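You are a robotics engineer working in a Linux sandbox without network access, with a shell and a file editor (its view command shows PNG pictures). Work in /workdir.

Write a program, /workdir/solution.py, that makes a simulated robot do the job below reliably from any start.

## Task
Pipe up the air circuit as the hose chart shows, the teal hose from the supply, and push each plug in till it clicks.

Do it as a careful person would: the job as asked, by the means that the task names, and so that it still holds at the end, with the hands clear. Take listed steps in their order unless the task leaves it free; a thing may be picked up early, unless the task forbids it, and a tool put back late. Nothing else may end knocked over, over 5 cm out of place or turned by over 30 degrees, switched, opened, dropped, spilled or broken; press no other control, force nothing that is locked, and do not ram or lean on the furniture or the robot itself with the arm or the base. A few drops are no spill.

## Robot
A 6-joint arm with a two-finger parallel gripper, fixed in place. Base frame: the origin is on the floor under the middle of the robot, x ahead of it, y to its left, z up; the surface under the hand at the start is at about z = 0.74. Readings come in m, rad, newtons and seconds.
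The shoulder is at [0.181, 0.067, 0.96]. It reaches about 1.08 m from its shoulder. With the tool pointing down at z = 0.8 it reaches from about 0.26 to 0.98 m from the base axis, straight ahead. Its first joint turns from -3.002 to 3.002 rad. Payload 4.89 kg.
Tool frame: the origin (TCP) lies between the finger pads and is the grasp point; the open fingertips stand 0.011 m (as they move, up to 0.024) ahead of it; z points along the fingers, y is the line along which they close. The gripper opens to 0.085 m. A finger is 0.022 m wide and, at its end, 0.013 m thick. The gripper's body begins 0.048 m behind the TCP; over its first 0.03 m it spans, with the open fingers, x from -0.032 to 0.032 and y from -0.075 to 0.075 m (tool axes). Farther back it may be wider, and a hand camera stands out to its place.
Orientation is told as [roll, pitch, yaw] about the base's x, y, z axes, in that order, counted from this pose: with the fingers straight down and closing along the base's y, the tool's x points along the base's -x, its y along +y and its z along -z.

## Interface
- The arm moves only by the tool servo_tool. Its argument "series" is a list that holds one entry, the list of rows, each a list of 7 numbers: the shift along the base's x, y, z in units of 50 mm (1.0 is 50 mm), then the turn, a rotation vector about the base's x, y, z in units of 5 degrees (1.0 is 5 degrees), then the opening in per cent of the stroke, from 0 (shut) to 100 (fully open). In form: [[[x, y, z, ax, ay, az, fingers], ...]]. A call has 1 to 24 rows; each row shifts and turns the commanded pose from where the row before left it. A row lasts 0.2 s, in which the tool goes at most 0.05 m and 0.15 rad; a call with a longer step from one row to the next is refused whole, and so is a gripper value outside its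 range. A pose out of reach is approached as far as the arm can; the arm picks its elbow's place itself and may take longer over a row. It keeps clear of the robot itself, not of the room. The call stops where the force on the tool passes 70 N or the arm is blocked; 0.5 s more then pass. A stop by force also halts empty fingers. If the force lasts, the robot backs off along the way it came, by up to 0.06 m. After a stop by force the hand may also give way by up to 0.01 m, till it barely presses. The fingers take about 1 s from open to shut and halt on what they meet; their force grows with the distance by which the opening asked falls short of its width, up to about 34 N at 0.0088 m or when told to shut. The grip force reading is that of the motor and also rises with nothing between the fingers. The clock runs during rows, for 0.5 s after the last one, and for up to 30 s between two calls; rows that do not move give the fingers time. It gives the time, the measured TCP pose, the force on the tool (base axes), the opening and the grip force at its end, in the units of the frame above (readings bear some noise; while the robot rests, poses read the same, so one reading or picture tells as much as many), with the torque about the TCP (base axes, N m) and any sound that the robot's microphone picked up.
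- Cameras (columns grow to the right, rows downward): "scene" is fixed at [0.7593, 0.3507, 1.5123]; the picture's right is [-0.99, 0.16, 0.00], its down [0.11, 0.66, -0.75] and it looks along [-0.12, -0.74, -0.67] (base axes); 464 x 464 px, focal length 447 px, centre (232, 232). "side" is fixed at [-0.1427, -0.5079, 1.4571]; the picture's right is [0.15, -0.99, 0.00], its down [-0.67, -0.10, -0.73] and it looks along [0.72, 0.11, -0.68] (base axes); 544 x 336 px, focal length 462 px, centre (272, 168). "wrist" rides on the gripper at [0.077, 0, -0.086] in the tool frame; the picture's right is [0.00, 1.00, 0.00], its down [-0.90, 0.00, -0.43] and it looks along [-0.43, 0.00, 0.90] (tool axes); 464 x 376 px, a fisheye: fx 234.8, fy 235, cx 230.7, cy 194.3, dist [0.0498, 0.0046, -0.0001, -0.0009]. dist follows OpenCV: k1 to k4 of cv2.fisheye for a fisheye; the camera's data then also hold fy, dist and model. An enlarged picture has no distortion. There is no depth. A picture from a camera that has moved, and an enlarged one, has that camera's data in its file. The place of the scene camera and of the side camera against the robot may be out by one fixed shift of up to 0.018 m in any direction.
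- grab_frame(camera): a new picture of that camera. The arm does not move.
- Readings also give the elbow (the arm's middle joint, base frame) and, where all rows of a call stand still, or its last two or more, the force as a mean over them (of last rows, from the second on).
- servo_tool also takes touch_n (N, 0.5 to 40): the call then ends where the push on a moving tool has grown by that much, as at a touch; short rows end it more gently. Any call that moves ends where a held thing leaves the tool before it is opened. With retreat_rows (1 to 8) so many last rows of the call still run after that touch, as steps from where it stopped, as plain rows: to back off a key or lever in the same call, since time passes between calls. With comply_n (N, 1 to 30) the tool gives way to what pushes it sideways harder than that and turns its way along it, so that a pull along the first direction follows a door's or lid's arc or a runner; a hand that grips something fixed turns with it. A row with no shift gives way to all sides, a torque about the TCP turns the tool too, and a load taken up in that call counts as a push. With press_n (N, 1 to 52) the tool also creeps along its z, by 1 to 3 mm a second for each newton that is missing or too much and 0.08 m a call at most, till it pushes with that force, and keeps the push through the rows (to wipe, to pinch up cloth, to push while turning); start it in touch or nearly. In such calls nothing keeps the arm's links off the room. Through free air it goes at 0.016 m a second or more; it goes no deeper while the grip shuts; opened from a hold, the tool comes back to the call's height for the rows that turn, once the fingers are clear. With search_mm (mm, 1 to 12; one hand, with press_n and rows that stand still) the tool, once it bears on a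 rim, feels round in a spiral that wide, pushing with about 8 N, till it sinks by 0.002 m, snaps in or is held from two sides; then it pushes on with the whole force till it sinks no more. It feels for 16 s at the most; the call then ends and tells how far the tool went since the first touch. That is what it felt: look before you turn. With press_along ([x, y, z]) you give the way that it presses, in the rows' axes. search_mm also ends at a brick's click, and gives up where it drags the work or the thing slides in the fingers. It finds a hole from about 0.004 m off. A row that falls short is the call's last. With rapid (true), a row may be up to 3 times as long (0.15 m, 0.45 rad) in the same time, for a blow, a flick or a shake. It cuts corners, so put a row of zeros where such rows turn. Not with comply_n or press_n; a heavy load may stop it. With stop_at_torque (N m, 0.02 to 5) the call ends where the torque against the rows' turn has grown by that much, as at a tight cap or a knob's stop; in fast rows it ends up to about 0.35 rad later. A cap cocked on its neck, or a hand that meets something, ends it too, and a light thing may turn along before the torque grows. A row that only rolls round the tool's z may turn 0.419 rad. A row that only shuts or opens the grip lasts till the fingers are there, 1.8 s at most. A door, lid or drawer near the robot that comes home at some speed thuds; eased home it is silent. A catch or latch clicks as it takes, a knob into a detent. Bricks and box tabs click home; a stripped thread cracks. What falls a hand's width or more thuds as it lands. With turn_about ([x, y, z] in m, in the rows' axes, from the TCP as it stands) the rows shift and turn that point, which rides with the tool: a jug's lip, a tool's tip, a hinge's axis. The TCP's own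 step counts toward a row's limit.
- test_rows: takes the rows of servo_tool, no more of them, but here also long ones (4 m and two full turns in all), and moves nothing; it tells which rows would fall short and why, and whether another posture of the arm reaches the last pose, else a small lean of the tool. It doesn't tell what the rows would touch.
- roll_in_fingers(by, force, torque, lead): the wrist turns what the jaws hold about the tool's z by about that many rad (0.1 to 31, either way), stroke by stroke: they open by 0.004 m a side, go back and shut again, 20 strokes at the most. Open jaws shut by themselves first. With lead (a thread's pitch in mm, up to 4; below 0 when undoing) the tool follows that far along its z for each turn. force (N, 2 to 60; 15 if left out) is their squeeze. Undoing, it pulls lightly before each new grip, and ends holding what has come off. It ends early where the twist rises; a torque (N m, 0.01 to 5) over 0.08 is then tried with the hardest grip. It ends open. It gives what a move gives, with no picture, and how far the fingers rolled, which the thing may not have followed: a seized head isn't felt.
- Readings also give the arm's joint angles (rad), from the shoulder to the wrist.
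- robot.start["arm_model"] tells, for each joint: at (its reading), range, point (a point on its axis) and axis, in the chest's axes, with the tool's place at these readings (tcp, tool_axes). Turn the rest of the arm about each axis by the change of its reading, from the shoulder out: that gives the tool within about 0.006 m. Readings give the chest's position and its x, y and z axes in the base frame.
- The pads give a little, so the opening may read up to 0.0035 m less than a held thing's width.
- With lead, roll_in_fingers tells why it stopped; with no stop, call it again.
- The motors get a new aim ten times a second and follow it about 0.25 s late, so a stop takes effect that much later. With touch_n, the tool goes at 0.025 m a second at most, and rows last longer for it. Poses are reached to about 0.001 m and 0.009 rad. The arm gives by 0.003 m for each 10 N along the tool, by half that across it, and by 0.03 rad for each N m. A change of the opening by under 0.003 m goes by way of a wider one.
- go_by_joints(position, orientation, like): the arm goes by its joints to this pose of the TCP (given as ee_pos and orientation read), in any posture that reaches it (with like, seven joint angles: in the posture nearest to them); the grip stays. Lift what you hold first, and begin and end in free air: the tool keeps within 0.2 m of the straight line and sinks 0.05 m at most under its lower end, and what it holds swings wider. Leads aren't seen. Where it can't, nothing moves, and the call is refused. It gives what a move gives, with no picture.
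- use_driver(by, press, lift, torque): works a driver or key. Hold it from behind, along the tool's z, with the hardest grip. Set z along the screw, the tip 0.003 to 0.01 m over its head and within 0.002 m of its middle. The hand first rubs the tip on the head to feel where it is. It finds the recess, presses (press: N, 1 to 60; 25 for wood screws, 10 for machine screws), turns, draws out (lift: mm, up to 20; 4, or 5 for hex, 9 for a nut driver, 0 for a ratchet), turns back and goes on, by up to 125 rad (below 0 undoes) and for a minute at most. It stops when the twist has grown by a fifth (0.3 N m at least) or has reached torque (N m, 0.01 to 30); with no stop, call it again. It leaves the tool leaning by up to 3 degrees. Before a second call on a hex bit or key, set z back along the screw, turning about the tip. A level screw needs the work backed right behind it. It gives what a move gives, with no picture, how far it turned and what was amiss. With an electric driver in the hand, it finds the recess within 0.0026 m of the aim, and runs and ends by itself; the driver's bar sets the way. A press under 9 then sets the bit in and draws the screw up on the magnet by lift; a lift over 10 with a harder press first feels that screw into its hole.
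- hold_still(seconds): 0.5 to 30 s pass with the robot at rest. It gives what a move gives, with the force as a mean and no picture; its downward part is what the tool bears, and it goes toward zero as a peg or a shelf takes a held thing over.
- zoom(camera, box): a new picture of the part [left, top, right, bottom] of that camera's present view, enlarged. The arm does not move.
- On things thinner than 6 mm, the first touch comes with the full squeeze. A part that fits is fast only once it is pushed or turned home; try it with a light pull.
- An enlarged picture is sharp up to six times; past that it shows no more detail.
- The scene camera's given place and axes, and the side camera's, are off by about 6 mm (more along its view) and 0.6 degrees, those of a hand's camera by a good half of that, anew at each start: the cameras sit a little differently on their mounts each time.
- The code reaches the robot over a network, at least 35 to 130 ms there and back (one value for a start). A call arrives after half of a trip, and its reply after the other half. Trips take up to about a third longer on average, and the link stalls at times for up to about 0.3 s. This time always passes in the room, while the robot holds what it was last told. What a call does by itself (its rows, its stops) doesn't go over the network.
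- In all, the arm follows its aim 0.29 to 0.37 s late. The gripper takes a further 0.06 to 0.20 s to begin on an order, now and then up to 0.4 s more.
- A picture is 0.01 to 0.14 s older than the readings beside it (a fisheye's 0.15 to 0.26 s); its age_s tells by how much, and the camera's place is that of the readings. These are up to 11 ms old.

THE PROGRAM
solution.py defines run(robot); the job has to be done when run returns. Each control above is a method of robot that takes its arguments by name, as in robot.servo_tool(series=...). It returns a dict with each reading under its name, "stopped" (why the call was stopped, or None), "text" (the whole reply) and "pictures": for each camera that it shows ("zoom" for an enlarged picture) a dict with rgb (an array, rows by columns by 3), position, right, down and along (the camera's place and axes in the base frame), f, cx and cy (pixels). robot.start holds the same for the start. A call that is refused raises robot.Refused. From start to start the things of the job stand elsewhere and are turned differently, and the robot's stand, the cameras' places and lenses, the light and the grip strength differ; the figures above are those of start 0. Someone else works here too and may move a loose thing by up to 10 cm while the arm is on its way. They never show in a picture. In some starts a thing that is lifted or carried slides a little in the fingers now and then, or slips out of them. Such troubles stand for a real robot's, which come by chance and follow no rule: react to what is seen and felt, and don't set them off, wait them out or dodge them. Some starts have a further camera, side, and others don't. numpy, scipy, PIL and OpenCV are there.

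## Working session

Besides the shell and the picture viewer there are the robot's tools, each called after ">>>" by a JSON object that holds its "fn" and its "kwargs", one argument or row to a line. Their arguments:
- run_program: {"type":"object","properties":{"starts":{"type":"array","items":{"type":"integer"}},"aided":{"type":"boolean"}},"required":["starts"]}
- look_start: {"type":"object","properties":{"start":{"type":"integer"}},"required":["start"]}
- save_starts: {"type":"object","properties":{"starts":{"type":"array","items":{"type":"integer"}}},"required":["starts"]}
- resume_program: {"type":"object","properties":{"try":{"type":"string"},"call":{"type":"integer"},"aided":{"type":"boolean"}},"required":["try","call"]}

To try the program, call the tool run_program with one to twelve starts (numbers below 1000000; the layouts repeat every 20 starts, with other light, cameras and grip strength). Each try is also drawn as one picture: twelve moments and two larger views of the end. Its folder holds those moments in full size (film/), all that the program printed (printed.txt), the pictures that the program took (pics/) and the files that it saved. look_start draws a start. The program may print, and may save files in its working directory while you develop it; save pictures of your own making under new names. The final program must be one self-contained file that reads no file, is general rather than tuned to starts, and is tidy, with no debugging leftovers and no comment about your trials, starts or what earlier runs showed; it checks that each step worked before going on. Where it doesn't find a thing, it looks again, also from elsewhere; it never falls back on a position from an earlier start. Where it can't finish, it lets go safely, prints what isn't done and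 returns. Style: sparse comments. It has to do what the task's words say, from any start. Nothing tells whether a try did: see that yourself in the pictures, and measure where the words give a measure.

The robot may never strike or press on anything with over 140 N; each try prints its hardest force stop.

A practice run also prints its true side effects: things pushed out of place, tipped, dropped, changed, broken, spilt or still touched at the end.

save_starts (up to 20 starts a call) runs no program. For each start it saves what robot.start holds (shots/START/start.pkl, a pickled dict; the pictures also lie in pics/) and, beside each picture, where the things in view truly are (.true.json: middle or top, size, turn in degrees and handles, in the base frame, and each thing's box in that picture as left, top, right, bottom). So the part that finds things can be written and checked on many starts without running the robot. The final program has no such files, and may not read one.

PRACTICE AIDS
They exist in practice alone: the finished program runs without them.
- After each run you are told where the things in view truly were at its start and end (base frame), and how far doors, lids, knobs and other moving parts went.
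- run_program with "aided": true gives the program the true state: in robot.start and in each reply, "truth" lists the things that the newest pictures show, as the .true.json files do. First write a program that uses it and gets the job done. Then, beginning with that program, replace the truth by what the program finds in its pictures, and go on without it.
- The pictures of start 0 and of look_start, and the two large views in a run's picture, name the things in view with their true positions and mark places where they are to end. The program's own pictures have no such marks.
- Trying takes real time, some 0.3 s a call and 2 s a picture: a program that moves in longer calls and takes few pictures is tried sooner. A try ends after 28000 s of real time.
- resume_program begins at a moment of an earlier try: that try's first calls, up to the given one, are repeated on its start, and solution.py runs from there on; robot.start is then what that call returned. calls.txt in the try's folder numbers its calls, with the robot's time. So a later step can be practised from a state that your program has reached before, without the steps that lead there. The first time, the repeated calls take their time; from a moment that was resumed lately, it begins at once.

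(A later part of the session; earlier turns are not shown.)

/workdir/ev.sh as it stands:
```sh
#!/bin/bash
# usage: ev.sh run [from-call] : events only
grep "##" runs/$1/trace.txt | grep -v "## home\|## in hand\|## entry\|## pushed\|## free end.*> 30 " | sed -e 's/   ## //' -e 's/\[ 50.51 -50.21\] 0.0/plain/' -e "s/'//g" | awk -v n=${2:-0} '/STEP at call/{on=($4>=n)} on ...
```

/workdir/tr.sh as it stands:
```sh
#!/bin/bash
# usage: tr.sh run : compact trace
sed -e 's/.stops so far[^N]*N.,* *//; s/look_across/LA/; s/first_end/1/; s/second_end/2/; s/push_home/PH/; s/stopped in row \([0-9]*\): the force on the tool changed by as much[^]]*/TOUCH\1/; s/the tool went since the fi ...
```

>>> {"fn": "run_program", "kwargs": {
  "starts": [97,117,137,31,32,33,35,38,39,22,26],
  "aided": false
}}

```text
start 97: the program ran to its end; ended at 670 s after 238 calls; force stops 0; side effects: none; picture: runs/024_start97/film.png
truly, at the start (base frame, m): teal hose middle [0.689, -0.127, 0.744]; hose plug middle [0.621, -0.086, 0.747], turned -122.0 degrees; hose plug middle [0.589, -0.136, 0.747], turned -122.0 degrees; yellow hose middle [0.921, -0.068, 0.744]; hose plug middle [0.845, -0.01, 0.747], turned -109.0 degrees; hose plug middle [0.825, -0.067, 0.747], turned -109.0 degrees; yellow hose middle [0.448, -0.349, 0.751]; hose plug middle [0.417, -0.31, 0.747], turned -98.0 degrees; hose plug middle [0.409, -0.369, 0.747], turned -97.0 degrees; yellow hose middle [0.437, -0.722, 0.744]; hose plug middle [0.392, -0.638, 0.747], turned -134.0 degrees; hose plug middle [0.351, -0.681, 0.747], turned -134.0 degrees
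truly, at the end (base frame, m): teal hose middle [0.657, -0.252, 0.906]; hose plug middle [0.643, -0.282, 0.822], turned 10.0 degrees; hose plug middle [0.707, -0.22, 0.822], turned -108.0 degrees; yellow hose middle [0.69, -0.304, 0.906]; hose plug middle [0.767, -0.286, 0.822], turned 168.0 degrees; hose plug middle [0.612, -0.314, 0.822], turned -174.0 degrees; yellow hose middle [0.578, -0.396, 0.859]; hose plug middle [0.593, -0.459, 0.822], turned 67.0 degrees; hose plug middle [0.58, -0.347, 0.822], turned -26.0 degrees; yellow hose middle [0.691, -0.364, 0.911]; hose plug middle [0.665, -0.389, 0.822], turned 18.0 degrees; hose plug middle [0.717, -0.336, 0.822], turned -73.0 degrees; hose chart middle [0.87, -0.501, 0.873], turned -155.0 degrees
All hoses are plugged in as the chart shows.
real 1269 s, cpu 195 s, pics 52, seated 8

start 117: the program ran to its end; ended at 655 s after 233 calls; force stops 0; side effects: none; picture: runs/024_start117/film.png
truly, at the start (base frame, m): teal hose middle [0.689, -0.127, 0.744]; hose plug middle [0.621, -0.086, 0.747], turned -122.0 degrees; hose plug middle [0.589, -0.136, 0.747], turned -122.0 degrees; yellow hose middle [0.921, -0.068, 0.744]; hose plug middle [0.845, -0.01, 0.747], turned -109.0 degrees; hose plug middle [0.825, -0.067, 0.747], turned -109.0 degrees; yellow hose middle [0.448, -0.349, 0.751]; hose plug middle [0.417, -0.31, 0.747], turned -98.0 degrees; hose plug middle [0.409, -0.369, 0.747], turned -97.0 degrees; yellow hose middle [0.437, -0.722, 0.744]; hose plug middle [0.392, -0.638, 0.747], turned -134.0 degrees; hose plug middle [0.351, -0.681, 0.747], turned -134.0 degrees
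truly, at the end (base frame, m): teal hose middle [0.658, -0.243, 0.901]; hose plug middle [0.644, -0.282, 0.822], turned -70.0 degrees; hose plug middle [0.707, -0.219, 0.822], turned -129.0 degrees; yellow hose middle [0.69, -0.305, 0.906]; hose plug middle [0.767, -0.286, 0.822], turned 169.0 degrees; hose plug middle [0.612, -0.314, 0.822], turned -173.0 degrees; yellow hose middle [0.577, -0.39, 0.858]; hose plug middle [0.594, -0.459, 0.822], turned 93.0 degrees; hose plug middle [0.58, -0.347, 0.822], turned -27.0 degrees; yellow hose middle [0.688, -0.36, 0.912]; hose plug middle [0.664, -0.388, 0.822], turned 49.0 degrees; hose plug middle [0.717, -0.336, 0.822], turned -60.0 degrees
All hoses are plugged in as the chart shows.
real 1278 s, cpu 177 s, pics 50, seated 8

start 137: the program ran to its end; ended at 1608 s after 500 calls; force stops 0; side effects: none; picture: runs/024_start137/film.png
truly, at the start (base frame, m): teal hose middle [0.689, -0.127, 0.744]; hose plug middle [0.621, -0.085, 0.747], turned -122.0 degrees; hose plug middle [0.589, -0.136, 0.747], turned -122.0 degrees; yellow hose middle [0.921, -0.068, 0.744]; hose plug middle [0.845, -0.01, 0.747], turned -109.0 degrees; hose plug middle [0.825, -0.067, 0.747], turned -109.0 degrees; yellow hose middle [0.448, -0.349, 0.751]; hose plug middle [0.417, -0.31, 0.747], turned -98.0 degrees; hose plug middle [0.409, -0.369, 0.747], turned -97.0 degrees; yellow hose middle [0.437, -0.722, 0.744]; hose plug middle [0.392, -0.638, 0.747], turned -134.0 degrees; hose plug middle [0.351, -0.681, 0.747], turned -134.0 degrees
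truly, at the end (base frame, m): teal hose middle [0.647, -0.27, 0.874]; hose plug middle [0.707, -0.22, 0.823], turned -79.0 degrees; hose plug middle [0.643, -0.282, 0.822], turned 22.0 degrees; yellow hose middle [0.689, -0.362, 0.911]; hose plug middle [0.664, -0.388, 0.822], turned 39.0 degrees; hose plug middle [0.718, -0.336, 0.822], turned -67.0 degrees; yellow hose middle [0.577, -0.378, 0.858]; hose plug middle [0.594, -0.458, 0.823], turned -156.0 degrees; hose plug middle [0.58, -0.347, 0.822], turned -137.0 degrees; yellow hose middle [0.695, -0.311, 0.904]; hose plug middle [0.767, -0.286, 0.822], turned -154.0 degrees; hose plug middle [0.612, -0.315, 0.822], turned -91.0 degrees
Setback: the move was cut short (stopped in row 14: the held thing left the tool)
Setback: the plug is not where it was seen
Setback: the fingers do not hold a plug
Setback: the fingers do not hold a plug
Setback: the fingers do not hold a plug
Setback: the move was cut short (stopped in row 2: the force on the tool changed by as much as was asked)
Setback: the move was cut short (stopped in row 3: the force on the tool changed by as much as was asked)
Setback: no free way for the hand
Setback: the move was cut short (stopped in row 1: the force on the tool changed by as much as was asked)
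Setback: the free end of the hose cannot be reached
Setback: the free end of the hose cannot be reached
Setback: the move was cut short (stopped in row 2: the force on the tool changed by as much as was asked)
Setback: the move was cut short (stopped in row 7: the force on the tool changed by as much as was asked)
All hoses are plugged in as the chart shows.
real 2631 s, cpu 571 s, pics 121, seated 8

start 31: the program ran to its end; ended at 661 s after 238 calls; force stops 0; side effects: none; picture: runs/024_start31/film.png
truly, at the start (base frame, m): teal hose middle [0.773, -0.001, 0.744]; hose plug middle [0.717, 0.076, 0.747], turned -125.0 degrees; hose plug middle [0.682, 0.027, 0.747], turned -125.0 degrees; yellow hose middle [0.928, -0.042, 0.744]; hose plug middle [0.922, 0.053, 0.747], turned -158.0 degrees; hose plug middle [0.866, 0.03, 0.747], turned -158.0 degrees; yellow hose middle [0.421, -0.339, 0.748]; hose plug middle [0.413, -0.247, 0.747], turned -116.0 degrees; hose plug middle [0.386, -0.301, 0.747], turned -116.0 degrees; yellow hose middle [0.428, -0.57, 0.744]; hose plug middle [0.346, -0.52, 0.747], turned -103.0 degrees; hose plug middle [0.332, -0.579, 0.747], turned -103.0 degrees
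truly, at the end (base frame, m): teal hose middle [0.676, -0.183, 0.911]; hose plug middle [0.707, -0.148, 0.822], turned 150.0 degrees; hose plug middle [0.643, -0.211, 0.822], turned -167.0 degrees; yellow hose middle [0.695, -0.238, 0.904]; hose plug middle [0.767, -0.215, 0.822], turned -153.0 degrees; hose plug middle [0.612, -0.244, 0.822], turned -63.0 degrees; yellow hose middle [0.605, -0.362, 0.886]; hose plug middle [0.58, -0.276, 0.822], turned -149.0 degrees; hose plug middle [0.594, -0.388, 0.822], turned -78.0 degrees; yellow hose middle [0.689, -0.289, 0.912]; hose plug middle [0.664, -0.317, 0.822], turned 49.0 degrees; hose plug middle [0.717, -0.265, 0.822], turned -59.0 degrees
All hoses are plugged in as the chart shows.
real 1238 s, cpu 169 s, pics 52, seated 8

start 32: the program ran to its end; ended at 801 s after 283 calls; force stops 0; side effects: none; picture: runs/024_start32/film.png
truly, at the start (base frame, m): teal hose middle [0.59, -0.144, 0.745]; hose plug middle [0.575, -0.062, 0.747], turned -167.0 degrees; hose plug middle [0.516, -0.075, 0.747], turned -167.0 degrees; yellow hose middle [0.714, -0.041, 0.744]; hose plug middle [0.648, 0.029, 0.747], turned -118.0 degrees; hose plug middle [0.62, -0.024, 0.747], turned -118.0 degrees; yellow hose middle [0.248, -0.398, 0.749]; hose plug middle [0.225, -0.307, 0.747], turned -109.0 degrees; hose plug middle [0.206, -0.364, 0.747], turned -108.0 degrees; yellow hose middle [0.249, -0.643, 0.744]; hose plug middle [0.237, -0.548, 0.747], turned -155.0 degrees; hose plug middle [0.183, -0.573, 0.747], turned -155.0 degrees; hose chart middle [0.58, -0.558, 0.873], turned -147.0 degrees
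truly, at the end (base frame, m): teal hose middle [0.48, -0.214, 0.905]; hose plug middle [0.466, -0.247, 0.822], turned -4.0 degrees; hose plug middle [0.53, -0.184, 0.822], turned -129.0 degrees; yellow hose middle [0.516, -0.271, 0.903]; hose plug middle [0.435, -0.279, 0.822], turned 150.0 degrees; hose plug middle [0.59, -0.251, 0.822], turned 49.0 degrees; yellow hose middle [0.368, -0.369, 0.871]; hose plug middle [0.418, -0.424, 0.822], turned -160.0 degrees; hose plug middle [0.403, -0.311, 0.822], turned -79.0 degrees; yellow hose middle [0.516, -0.327, 0.912]; hose plug middle [0.541, -0.3, 0.822], turned -124.0 degrees; hose plug middle [0.488, -0.353, 0.822], turned -157.0 degrees
All hoses are plugged in as the chart shows.
real 1415 s, cpu 236 s, pics 63, seated 8

start 33: the program ran to its end; ended at 666 s after 243 calls; force stops 0; side effects: none; picture: runs/024_start33/film.png
truly, at the start (base frame, m): teal hose middle [0.605, -0.055, 0.744]; hose plug middle [0.553, 0.025, 0.747], turned -131.0 degrees; hose plug middle [0.514, -0.021, 0.747], turned -131.0 degrees; yellow hose middle [0.821, -0.048, 0.744]; hose plug middle [0.746, 0.011, 0.747], turned -110.0 degrees; hose plug middle [0.726, -0.045, 0.747], turned -110.0 degrees; yellow hose middle [0.255, -0.362, 0.745]; hose plug middle [0.215, -0.276, 0.747], turned -138.0 degrees; hose plug middle [0.174, -0.314, 0.747], turned -139.0 degrees; yellow hose middle [0.342, -0.583, 0.744]; hose plug middle [0.262, -0.53, 0.747], turned -105.0 degrees; hose plug middle [0.246, -0.588, 0.747], turned -105.0 degrees; hose chart middle [0.722, -0.404, 0.873], turned -128.0 degrees
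truly, at the end (base frame, m): teal hose middle [0.535, -0.183, 0.911]; hose plug middle [0.503, -0.212, 0.822], turned 140.0 degrees; hose plug middle [0.566, -0.148, 0.822], turned 76.0 degrees; yellow hose middle [0.45, -0.331, 0.911]; hose plug middle [0.438, -0.276, 0.822], turned -108.0 degrees; hose plug middle [0.453, -0.389, 0.823], turned -43.0 degrees; yellow hose middle [0.548, -0.291, 0.911]; hose plug middle [0.523, -0.318, 0.822], turned 47.0 degrees; hose plug middle [0.576, -0.265, 0.822], turned -72.0 degrees; yellow hose middle [0.55, -0.236, 0.902]; hose plug middle [0.471, -0.244, 0.822], turned 150.0 degrees; hose plug middle [0.625, -0.216, 0.822], turned 83.0 degrees
Setback: the fingers met something on their way in
All hoses are plugged in as the chart shows.
real 1225 s, cpu 167 s, pics 53, seated 8

start 35: the program ran to its end; ended at 755 s after 259 calls; force stops 0; side effects: none; picture: runs/024_start35/film.png
truly, at the start (base frame, m): teal hose middle [0.653, -0.025, 0.744]; hose plug middle [0.592, 0.012, 0.747], turned -129.0 degrees; hose plug middle [0.554, -0.035, 0.747], turned -129.0 degrees; yellow hose middle [0.857, 0.051, 0.744]; hose plug middle [0.797, 0.126, 0.747], turned -123.0 degrees; hose plug middle [0.765, 0.076, 0.747], turned -123.0 degrees; yellow hose middle [0.337, -0.385, 0.744]; hose plug middle [0.34, -0.289, 0.747], turned -163.0 degrees; hose plug middle [0.282, -0.307, 0.747], turned -163.0 degrees; yellow hose middle [0.307, -0.49, 0.744]; hose plug middle [0.258, -0.408, 0.747], turned -131.0 degrees; hose plug middle [0.219, -0.454, 0.747], turned -131.0 degrees; hose chart middle [0.864, -0.375, 0.873], turned -139.0 degrees
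truly, at the end (base frame, m): teal hose middle [0.613, -0.141, 0.9]; hose plug middle [0.608, -0.176, 0.822], turned 29.0 degrees; hose plug middle [0.672, -0.113, 0.822], turned -109.0 degrees; yellow hose middle [0.659, -0.2, 0.904]; hose plug middle [0.731, -0.179, 0.822], turned -149.0 degrees; hose plug middle [0.577, -0.208, 0.822], turned -61.0 degrees; yellow hose middle [0.559, -0.301, 0.907]; hose plug middle [0.559, -0.353, 0.822], turned 72.0 degrees; hose plug middle [0.544, -0.241, 0.822], turned -62.0 degrees; yellow hose middle [0.655, -0.255, 0.911]; hose plug middle [0.63, -0.282, 0.822], turned 47.0 degrees; hose plug middle [0.682, -0.23, 0.822], turned -71.0 degrees
All hoses are plugged in as the chart shows.
real 1307 s, cpu 191 s, pics 55, seated 8

start 38: the program ran to its end; ended at 742 s after 271 calls; force stops 0; side effects: none; picture: runs/024_start38/film.png
truly, at the start (base frame, m): teal hose middle [0.771, -0.112, 0.744]; hose plug middle [0.692, -0.058, 0.747], turned -106.0 degrees; hose plug middle [0.675, -0.116, 0.747], turned -106.0 degrees; yellow hose middle [0.983, -0.168, 0.744]; hose plug middle [0.942, -0.082, 0.747], turned -136.0 degrees; hose plug middle [0.899, -0.124, 0.747], turned -136.0 degrees; yellow hose middle [0.38, -0.507, 0.744]; hose plug middle [0.299, -0.451, 0.747], turned -99.0 degrees; hose plug middle [0.289, -0.51, 0.747], turned -99.0 degrees; yellow hose middle [0.413, -0.74, 0.744]; hose plug middle [0.343, -0.675, 0.747], turned -115.0 degrees; hose plug middle [0.318, -0.729, 0.747], turned -115.0 degrees
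truly, at the end (base frame, m): teal hose middle [0.64, -0.289, 0.911]; hose plug middle [0.672, -0.255, 0.822], turned 160.0 degrees; hose plug middle [0.608, -0.318, 0.822], turned 180.0 degrees; yellow hose middle [0.558, -0.442, 0.907]; hose plug middle [0.558, -0.495, 0.822], turned 76.0 degrees; hose plug middle [0.544, -0.382, 0.822], turned -57.0 degrees; yellow hose middle [0.66, -0.336, 0.903]; hose plug middle [0.577, -0.35, 0.822], turned 155.0 degrees; hose plug middle [0.732, -0.322, 0.822], turned 31.0 degrees; yellow hose middle [0.654, -0.394, 0.912]; hose plug middle [0.629, -0.424, 0.822], turned -20.0 degrees; hose plug middle [0.682, -0.371, 0.822], turned 54.0 degrees
All hoses are plugged in as the chart shows.
real 1304 s, cpu 186 s, pics 58, seated 8

start 39: the program ran to its end; ended at 1681 s after 526 calls; force stops 0; side effects: none; picture: runs/024_start39/film.png
truly, at the start (base frame, m): teal hose middle [0.758, -0.179, 0.744]; hose plug middle [0.771, -0.084, 0.747], turned -170.0 degrees; hose plug middle [0.712, -0.095, 0.747], turned -170.0 degrees; yellow hose middle [0.934, -0.184, 0.744]; hose plug middle [0.918, -0.09, 0.747], turned -152.0 degrees; hose plug middle [0.865, -0.118, 0.747], turned -152.0 degrees; yellow hose middle [0.432, -0.516, 0.745]; hose plug middle [0.388, -0.427, 0.747], turned -121.0 degrees; hose plug middle [0.357, -0.478, 0.747], turned -121.0 degrees; yellow hose middle [0.527, -0.701, 0.744]; hose plug middle [0.453, -0.64, 0.747], turned -111.0 degrees; hose plug middle [0.432, -0.696, 0.747], turned -111.0 degrees
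truly, at the end (base frame, m): teal hose middle [0.676, -0.323, 0.908]; hose plug middle [0.643, -0.353, 0.822], turned -31.0 degrees; hose plug middle [0.707, -0.29, 0.822], turned -91.0 degrees; yellow hose middle [0.588, -0.472, 0.91]; hose plug middle [0.58, -0.417, 0.822], turned -22.0 degrees; hose plug middle [0.594, -0.53, 0.822], turned -45.0 degrees; yellow hose middle [0.69, -0.367, 0.899]; hose plug middle [0.613, -0.385, 0.822], turned 171.0 degrees; hose plug middle [0.767, -0.357, 0.822], turned 27.0 degrees; yellow hose middle [0.456, -0.685, 0.761]; hose plug middle [0.383, -0.6, 0.749], turned -144.0 degrees; hose plug middle [0.549, -0.659, 0.748], turned 119.0 degrees
Setback: the plug is no longer where it was
Setback: the fingers do not hold a plug
Setback: the fingers do not hold a plug
Setback: the move was cut short (stopped in row 5: the force on the tool changed by as much as was asked)
Setback: no free way for the hand
Setback: the move was cut short (stopped in row 2: the force on the tool changed by as much as was asked)
Setback: the move was cut short (stopped in row 2: the force on the tool changed by as much as was asked)
Setback: the move was cut short (stopped in row 3: the force on the tool changed by as much as was asked)
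Setback: the move was cut short (stopped in row 1: the force on the tool changed by as much as was asked)
Setback: the move was cut short (stopped in row 2: the force on the tool changed by as much as was asked)
Setback: the move was cut short (stopped in row 2: the force on the tool changed by as much as was asked)
Setback: no free way for the hand
Setback: the move was cut short (stopped in row 2: the force on the tool changed by as much as was asked)
Setback: the move was cut short (stopped in row 1: the force on the tool changed by as much as was asked)
The plug at OUT is not home.
Not done: the yellow hose from PUSH to OUT.
real 2382 s, cpu 570 s, pics 125, seated 6

start 22: the program ran to its end; ended at 769 s after 269 calls; force stops 0; side effects: none; picture: runs/024_start22/film.png
truly, at the start (base frame, m): teal hose middle [0.705, -0.001, 0.751]; hose plug middle [0.62, 0.048, 0.747], turned -96.0 degrees; hose plug middle [0.613, -0.012, 0.747], turned -96.0 degrees; yellow hose middle [0.747, -0.017, 0.744]; hose plug middle [0.748, 0.079, 0.747], turned -162.0 degrees; hose plug middle [0.691, 0.061, 0.747], turned -162.0 degrees; yellow hose middle [0.318, -0.427, 0.744]; hose plug middle [0.321, -0.33, 0.747], turned -149.0 degrees; hose plug middle [0.271, -0.363, 0.747], turned -148.0 degrees; yellow hose middle [0.32, -0.571, 0.744]; hose plug middle [0.252, -0.504, 0.747], turned -116.0 degrees; hose plug middle [0.225, -0.558, 0.747], turned -116.0 degrees; hose chart middle [0.76, -0.407, 0.873], turned -135.0 degrees
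truly, at the end (base frame, m): teal hose middle [0.559, -0.214, 0.911]; hose plug middle [0.601, -0.184, 0.822], turned 176.0 degrees; hose plug middle [0.537, -0.247, 0.822], turned -152.0 degrees; yellow hose middle [0.586, -0.27, 0.904]; hose plug middle [0.506, -0.279, 0.822], turned 140.0 degrees; hose plug middle [0.661, -0.251, 0.822], turned 38.0 degrees; yellow hose middle [0.495, -0.354, 0.897]; hose plug middle [0.487, -0.424, 0.822], turned 76.0 degrees; hose plug middle [0.474, -0.312, 0.822], turned -30.0 degrees; yellow hose middle [0.585, -0.327, 0.911]; hose plug middle [0.558, -0.353, 0.822], turned 9.0 degrees; hose plug middle [0.611, -0.301, 0.822], turned -71.0 degrees
Setback: the plug is not where it was seen
All hoses are plugged in as the chart shows.
real 1332 s, cpu 212 s, pics 57, seated 8

start 26: the program ran to its end; ended at 777 s after 299 calls; force stops 1, the hardest at 70 N; side effects: none; picture: runs/024_start26/film.png
truly, at the start (base frame, m): teal hose middle [0.653, -0.169, 0.744]; hose plug middle [0.588, -0.144, 0.747], turned -121.0 degrees; hose plug middle [0.557, -0.195, 0.747], turned -120.0 degrees; yellow hose middle [0.879, -0.289, 0.744]; hose plug middle [0.88, -0.193, 0.747], turned -162.0 degrees; hose plug middle [0.823, -0.211, 0.747], turned -162.0 degrees; yellow hose middle [0.431, -0.435, 0.775]; hose plug middle [0.363, -0.382, 0.747], turned -100.0 degrees; hose plug middle [0.352, -0.441, 0.747], turned -101.0 degrees; yellow hose middle [0.381, -0.613, 0.744]; hose plug middle [0.343, -0.525, 0.747], turned -138.0 degrees; hose plug middle [0.298, -0.565, 0.747], turned -138.0 degrees
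truly, at the end (base frame, m): teal hose middle [0.613, -0.281, 0.898]; hose plug middle [0.608, -0.318, 0.822], turned 20.0 degrees; hose plug middle [0.671, -0.255, 0.822], turned -119.0 degrees; yellow hose middle [0.558, -0.437, 0.91]; hose plug middle [0.544, -0.382, 0.822], turned -110.0 degrees; hose plug middle [0.559, -0.495, 0.822], turned -36.0 degrees; yellow hose middle [0.649, -0.332, 0.902]; hose plug middle [0.731, -0.322, 0.822], turned -171.0 degrees; hose plug middle [0.577, -0.35, 0.822], turned -72.0 degrees; yellow hose middle [0.657, -0.397, 0.912]; hose plug middle [0.682, -0.371, 0.822], turned -132.0 degrees; hose plug middle [0.629, -0.424, 0.822], turned -170.0 degrees
Setback: the move was cut short (stopped in row 17: the force on the tool passed its limit at 70 N (the readings are from after the stop))
Setback: the move was cut short (out of reach)
Setback: the move was cut short (stopped in row 1: the held thing left the tool)
All hoses are plugged in as the chart shows.
real 1348 s, cpu 207 s, pics 62, seated 8
```

```bash
cd /workdir; ./ev.sh 024_start39 0 170 | grep -v "^scan\|^free end.*s0\.[0-8]\|^locate\|^search\|^rated" | head -48; echo ======; ./tr.sh 024_start26 | grep -B12 -A22 -m1 "passed its limit" | grep -v picture | cut -c1-210
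```

```text
STEP at call 18 []
chose 0.0127 <y [-291.7 -70.5 -65. ] [-0.33 0.95 0. ] s1.27 m> <held [-2.5 21.1] t58.0 s0.00> 90.0
take <y [-291.7 -70.5 -65. ] [-0.33 0.95 0. ] s1.27 m> <y [-291.3 -71.9 -65. ] [-0.4 0.92 0. ] s1.38> 1.52
way in [ 0.97 -0. -0.22]
hangs [ -0. 50.51 -50.21] [ -9.67 51.02 -50.62] [ 0.16 0.21 -0.96] 1.77
first OUT -25.05 97.77
STEP at call 43 [OUT]
onward 0.0 18
regrip 0.0166 18 -61.9 <held [ 4.3 26.7] t40.0 s0.00>
take <y [ 14.2 -104.3 -15.6] [ 0.23 0.01 -0.97] s1.42> <y [ 14.2 -104.2 -15.6] [ 0.23 0.01 -0.97] s1.38> 0.53
PRINT Setback: the plug is no longer where it was
STEP at call 53 [OUT]
free end <y [ 14.2 -104.3 -15.6] [ 0.23 0.01 -0.97] s1.42> <y [ 13.7 -105. -16.7] [ 0.23 -0. -0.97] s1.43> 2.7 [1.56 1.6 0.83] True
onward 0.0 12
regrip 0.0207 12 -59.18 <held [ 4.3 26.7] t40.0 s0.00>
take <y [ 13.7 -105. -16.7] [ 0.23 -0. -0.97] s1.43> <y [ 13.7 -104.4 -16.1] [ 0.22 -0.02 -0.97] s1.37> 0.61
way in [ 0. 0. -1.]
PRINT Setback: the fingers do not hold a plug
STEP at call 71 [OUT]
free end None <y [ 14. -103.8 -16.5] [ 0.24 0.01 -0.97] s1.36> 20.99 [1.46 1.16 1.37] True
onward 0.0 12
regrip 0.022 12 -60.63 <held [-2.1 19.3] t32.0 s0.00>
take <y [ 14. -103.8 -16.5] [ 0.24 0.01 -0.97] s1.36> <y [ 13.8 -104. -15.8] [ 0.23 0.01 -0.97] s1.32> 0.9
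way in [-0. 0. -1.]
PRINT Setback: the fingers do not hold a plug
STEP at call 88 [OUT]
free end None <y [ 13.5 -103.2 -15. ] [ 0.25 0.05 -0.97] s1.12> 4.28 [1.44 1.09 0.56] True
free end None <y [ 13.5 -103.2 -15.1] [ 0.25 0.05 -0.97] s1.12> 4.11 [1.44 1.09 0.55] True
lead 0.024 <- [ -9.1 -110.3 75.7] [ 0.28 0.03 -0.96] s0.00> <held [ 5.3 21.9] t68.0 s0.00> [-0.1 1. -0. ] [ 102.35 -180.59 -76.5 ]
pinch 0.96 -0.001
way in [ 0. 0. -1.]
PRINT Setback: the move was cut short (stopped in row 5: the force on the tool changed by as much as was asked)
STEP at call 107 [OUT]
free end None <y [ 2.2 -130.2 -18.8] [ 0.31 -0.23 -0.92] s1.15> 6.66 [1.26 1.29 0.64] True
free end None <y [ 2.2 -130.3 -18.7] [ 0.31 -0.23 -0.92] s1.15> 6.52 [1.25 1.3 0.64] True
onward 0.0 0
onward 0.008 6
regrip 0.0215 6 -129.82 <held [-0.9 27. ] t32.0 s0.00>
route inf
PRINT Setback: no free way for the hand
STEP at call 116 [OUT]
chose 0.0243 <y [-188.1 124.2 -65. ] [-0.25 0.97 0. ] s1.26 m> <held [ 2.6 21.9] t68.0 s0.00> 90.0
take <y [-188.1 124.2 -65. ] [-0.25 0.97 0. ] s1.26 m> <y [-187.7 124.8 -65. ] [-0.22 0.98 0. ] s1.46> 1.52
way in [ 0.92 -0. -0.39]
hangs [ -0. 72.23 -74.43] [ -8.48 78.15 -76.74] [ 0.05 0.2 -0.98] 1.7
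first A 44.95 95.26
STEP at call 141 [OUT, A]
onward 0.0 40
======
105 t275.5 2/take/face/travel p[0.5261,-0.2788,0.983] o[-0.311,0.216,0.487] F[0.1,-0.1,-0.1] w0.0244  
106 t280.5 2/take/face/travel p[0.5197,-0.2697,0.8273] o[-0.486,-0.934,-0.686] F[0.27,0.19,-0.32] w0.0244  
   ## take <y [-11.7 47.2 -17.3] [-0.34 -0.19 -0.92] s1.23> <y [-11.9 47.3 -17.4] [-0.34 -0.19 -0.92] s1.43> 1.65
   ## way in [-0. 0. -1.]
108 t282.4 2/take/reach_in p[0.527,-0.2977,0.811] o[-0.486,-0.934,-0.686] F[0.8,0.0,-0.5] w0.0244  
109 t283.7 2/take/reach_in p[0.5259,-0.298,0.8102] o[-0.486,-0.934,-0.686] F[-0.26,0.07,0.06] w0.0244  
110 t285.1 2/take/reach_in p[0.5287,-0.3084,0.8024] o[-0.483,-0.934,-0.686] F[-0.2,-0.2,0.2] w0.0244 ['t5'] 
111 t286.9 2/take/close_on p[0.5286,-0.3083,0.8027] o[-0.485,-0.934,-0.684] F[-0.23,-0.14,0.65] w0.0152  
   ## second IN 0.02 105.14 20
112 t288.5 2 p[0.5286,-0.308,0.8168] o[-0.484,-0.932,-0.686] F[0.7,0.2,-0.1] w0.0148  
113 t290.4 2/travel p[0.5275,-0.3124,0.8637] o[0.007,-0.7,-1.054] F[-0.9,-0.4,-0.3] w0.0148  
114 t294.3 2 p[0.7034,-0.2619,0.8653] o[-0.002,-0.695,-2.36] F[0.0,-0.9,0.0] w0.0058  ['stopped in row 17: the force on the tool passed its limit at 70 N (the readings are from after the stop); the commanded po
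   ## PRINT Setback: the move was cut short (stopped in row 17: the force on the tool passed its limit at 70 N (the readings are from after the stop))
115 t305.9 let_go/put_back p[0.5265,-0.3127,0.9048] o[-0.004,-0.703,-1.042] F[0.7,0.7,0.0] w0.0058 ['t5'] []
116 t307.6 let_go/back_off p[0.5265,-0.3126,0.9048] o[-0.004,-0.703,-1.042] F[0.17,0.17,-0.14] w0.0241  []
117 t309.3 let_go/back_off p[0.5107,-0.285,0.9434] o[-0.004,-0.703,-1.042] F[0.5,-0.2,-0.8] w0.0241  []
   ## STEP at call 117 ['PUSH','OUT','A']
118 t312.2 2/free_end/LA/travel p[0.4278,-0.3351,1.0028] o[0.368,-0.628,-0.745] F[0.2,0.1,-0.5] w0.0241  []
119 t314.7 2/free_end/LA p[0.4278,-0.3351,1.0028] o[0.368,-0.628,-0.745] F[-0.18,0.11,0.02] w0.0852  []
121 t319.1 2/free_end/LA/travel p[0.5017,-0.4677,0.9879] o[0.675,-0.518,0.146] F[-0.11,0.0,0.17] w0.0852  []
123 t326.4 2/free_end/LA/travel p[0.6258,-0.2917,0.9715] o[0.89,-0.259,1.662] F[0.0,0.2,0.7] w0.0852  []
124 t329.2 2/free_end/LA/travel p[0.6802,-0.2637,0.9418] o[1.059,-0.326,2.109] F[0.14,-0.19,0.07] w0.0852  []
   ## free end <y [-11.7 47.2 -17.3] [-0.34 -0.19 -0.92] s1.23> <y [ -1.3 57.9 -16.4] [-0.33 -0.08 -0.94] s1.54> 2.34 [1.25 1.59 1.63] True
   ## onward 0.0 42
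   ## regrip 0.0288 42 -28.08 <held [-4.6 20.3] t48.0 s0.00>
126 t342.9 2/take/face p[0.6801,-0.2638,0.9417] o[1.059,-0.326,2.109] F[-0.05,0.02,-0.08] w0.0234  []
127 t350.5 2/take/face/travel p[0.5243,-0.2431,0.9468] o[0.044,-0.139,0.814] F[0.0,0.3,0.4] w0.0234  []
128 t354.9 2/take/face/travel p[0.4894,-0.2852,0.8388] o[-0.443,-0.695,0.04] F[0.15,0.16,-0.19] w0.0234  []
   ## take <y [ -1.3 57.9 -16.4] [-0.33 -0.08 -0.94] s1.54> <y [ -2.5 57.6 -17.1] [-0.34 -0.07 -0.94] s1.48> 1.52
   ## way in [ 0. 0. -1.]
```

```bash
cd /workdir; ls; wc -l dev/p*.py dev/dbg.py solution.py; ls runs | tail -15
```

```text
build.sh
dev
dev_018
dev_020
dev_021
ev.sh
mont.py
pics
pv.py
resume.sh
runs
shots
show.sh
solution.py
start0
tmp
tr.sh
   326 dev/p1_core.py
   119 dev/p2_board.py
   269 dev/p3_plugs.py
   164 dev/p4_space.py
    98 dev/p5_chart.py
   271 dev/p6_plan.py
   282 dev/p7_job.py
   424 dev/p8_work.py
     2 dev/probe1.py
    33 dev/probe2.py
    96 dev/dbg.py
  2049 solution.py
  4133 total
023_start29
023_start30
023_start57
023_start77
024_start117
024_start137
024_start22
024_start26
024_start31
024_start32
024_start33
024_start35
024_start38
024_start39
024_start97
```

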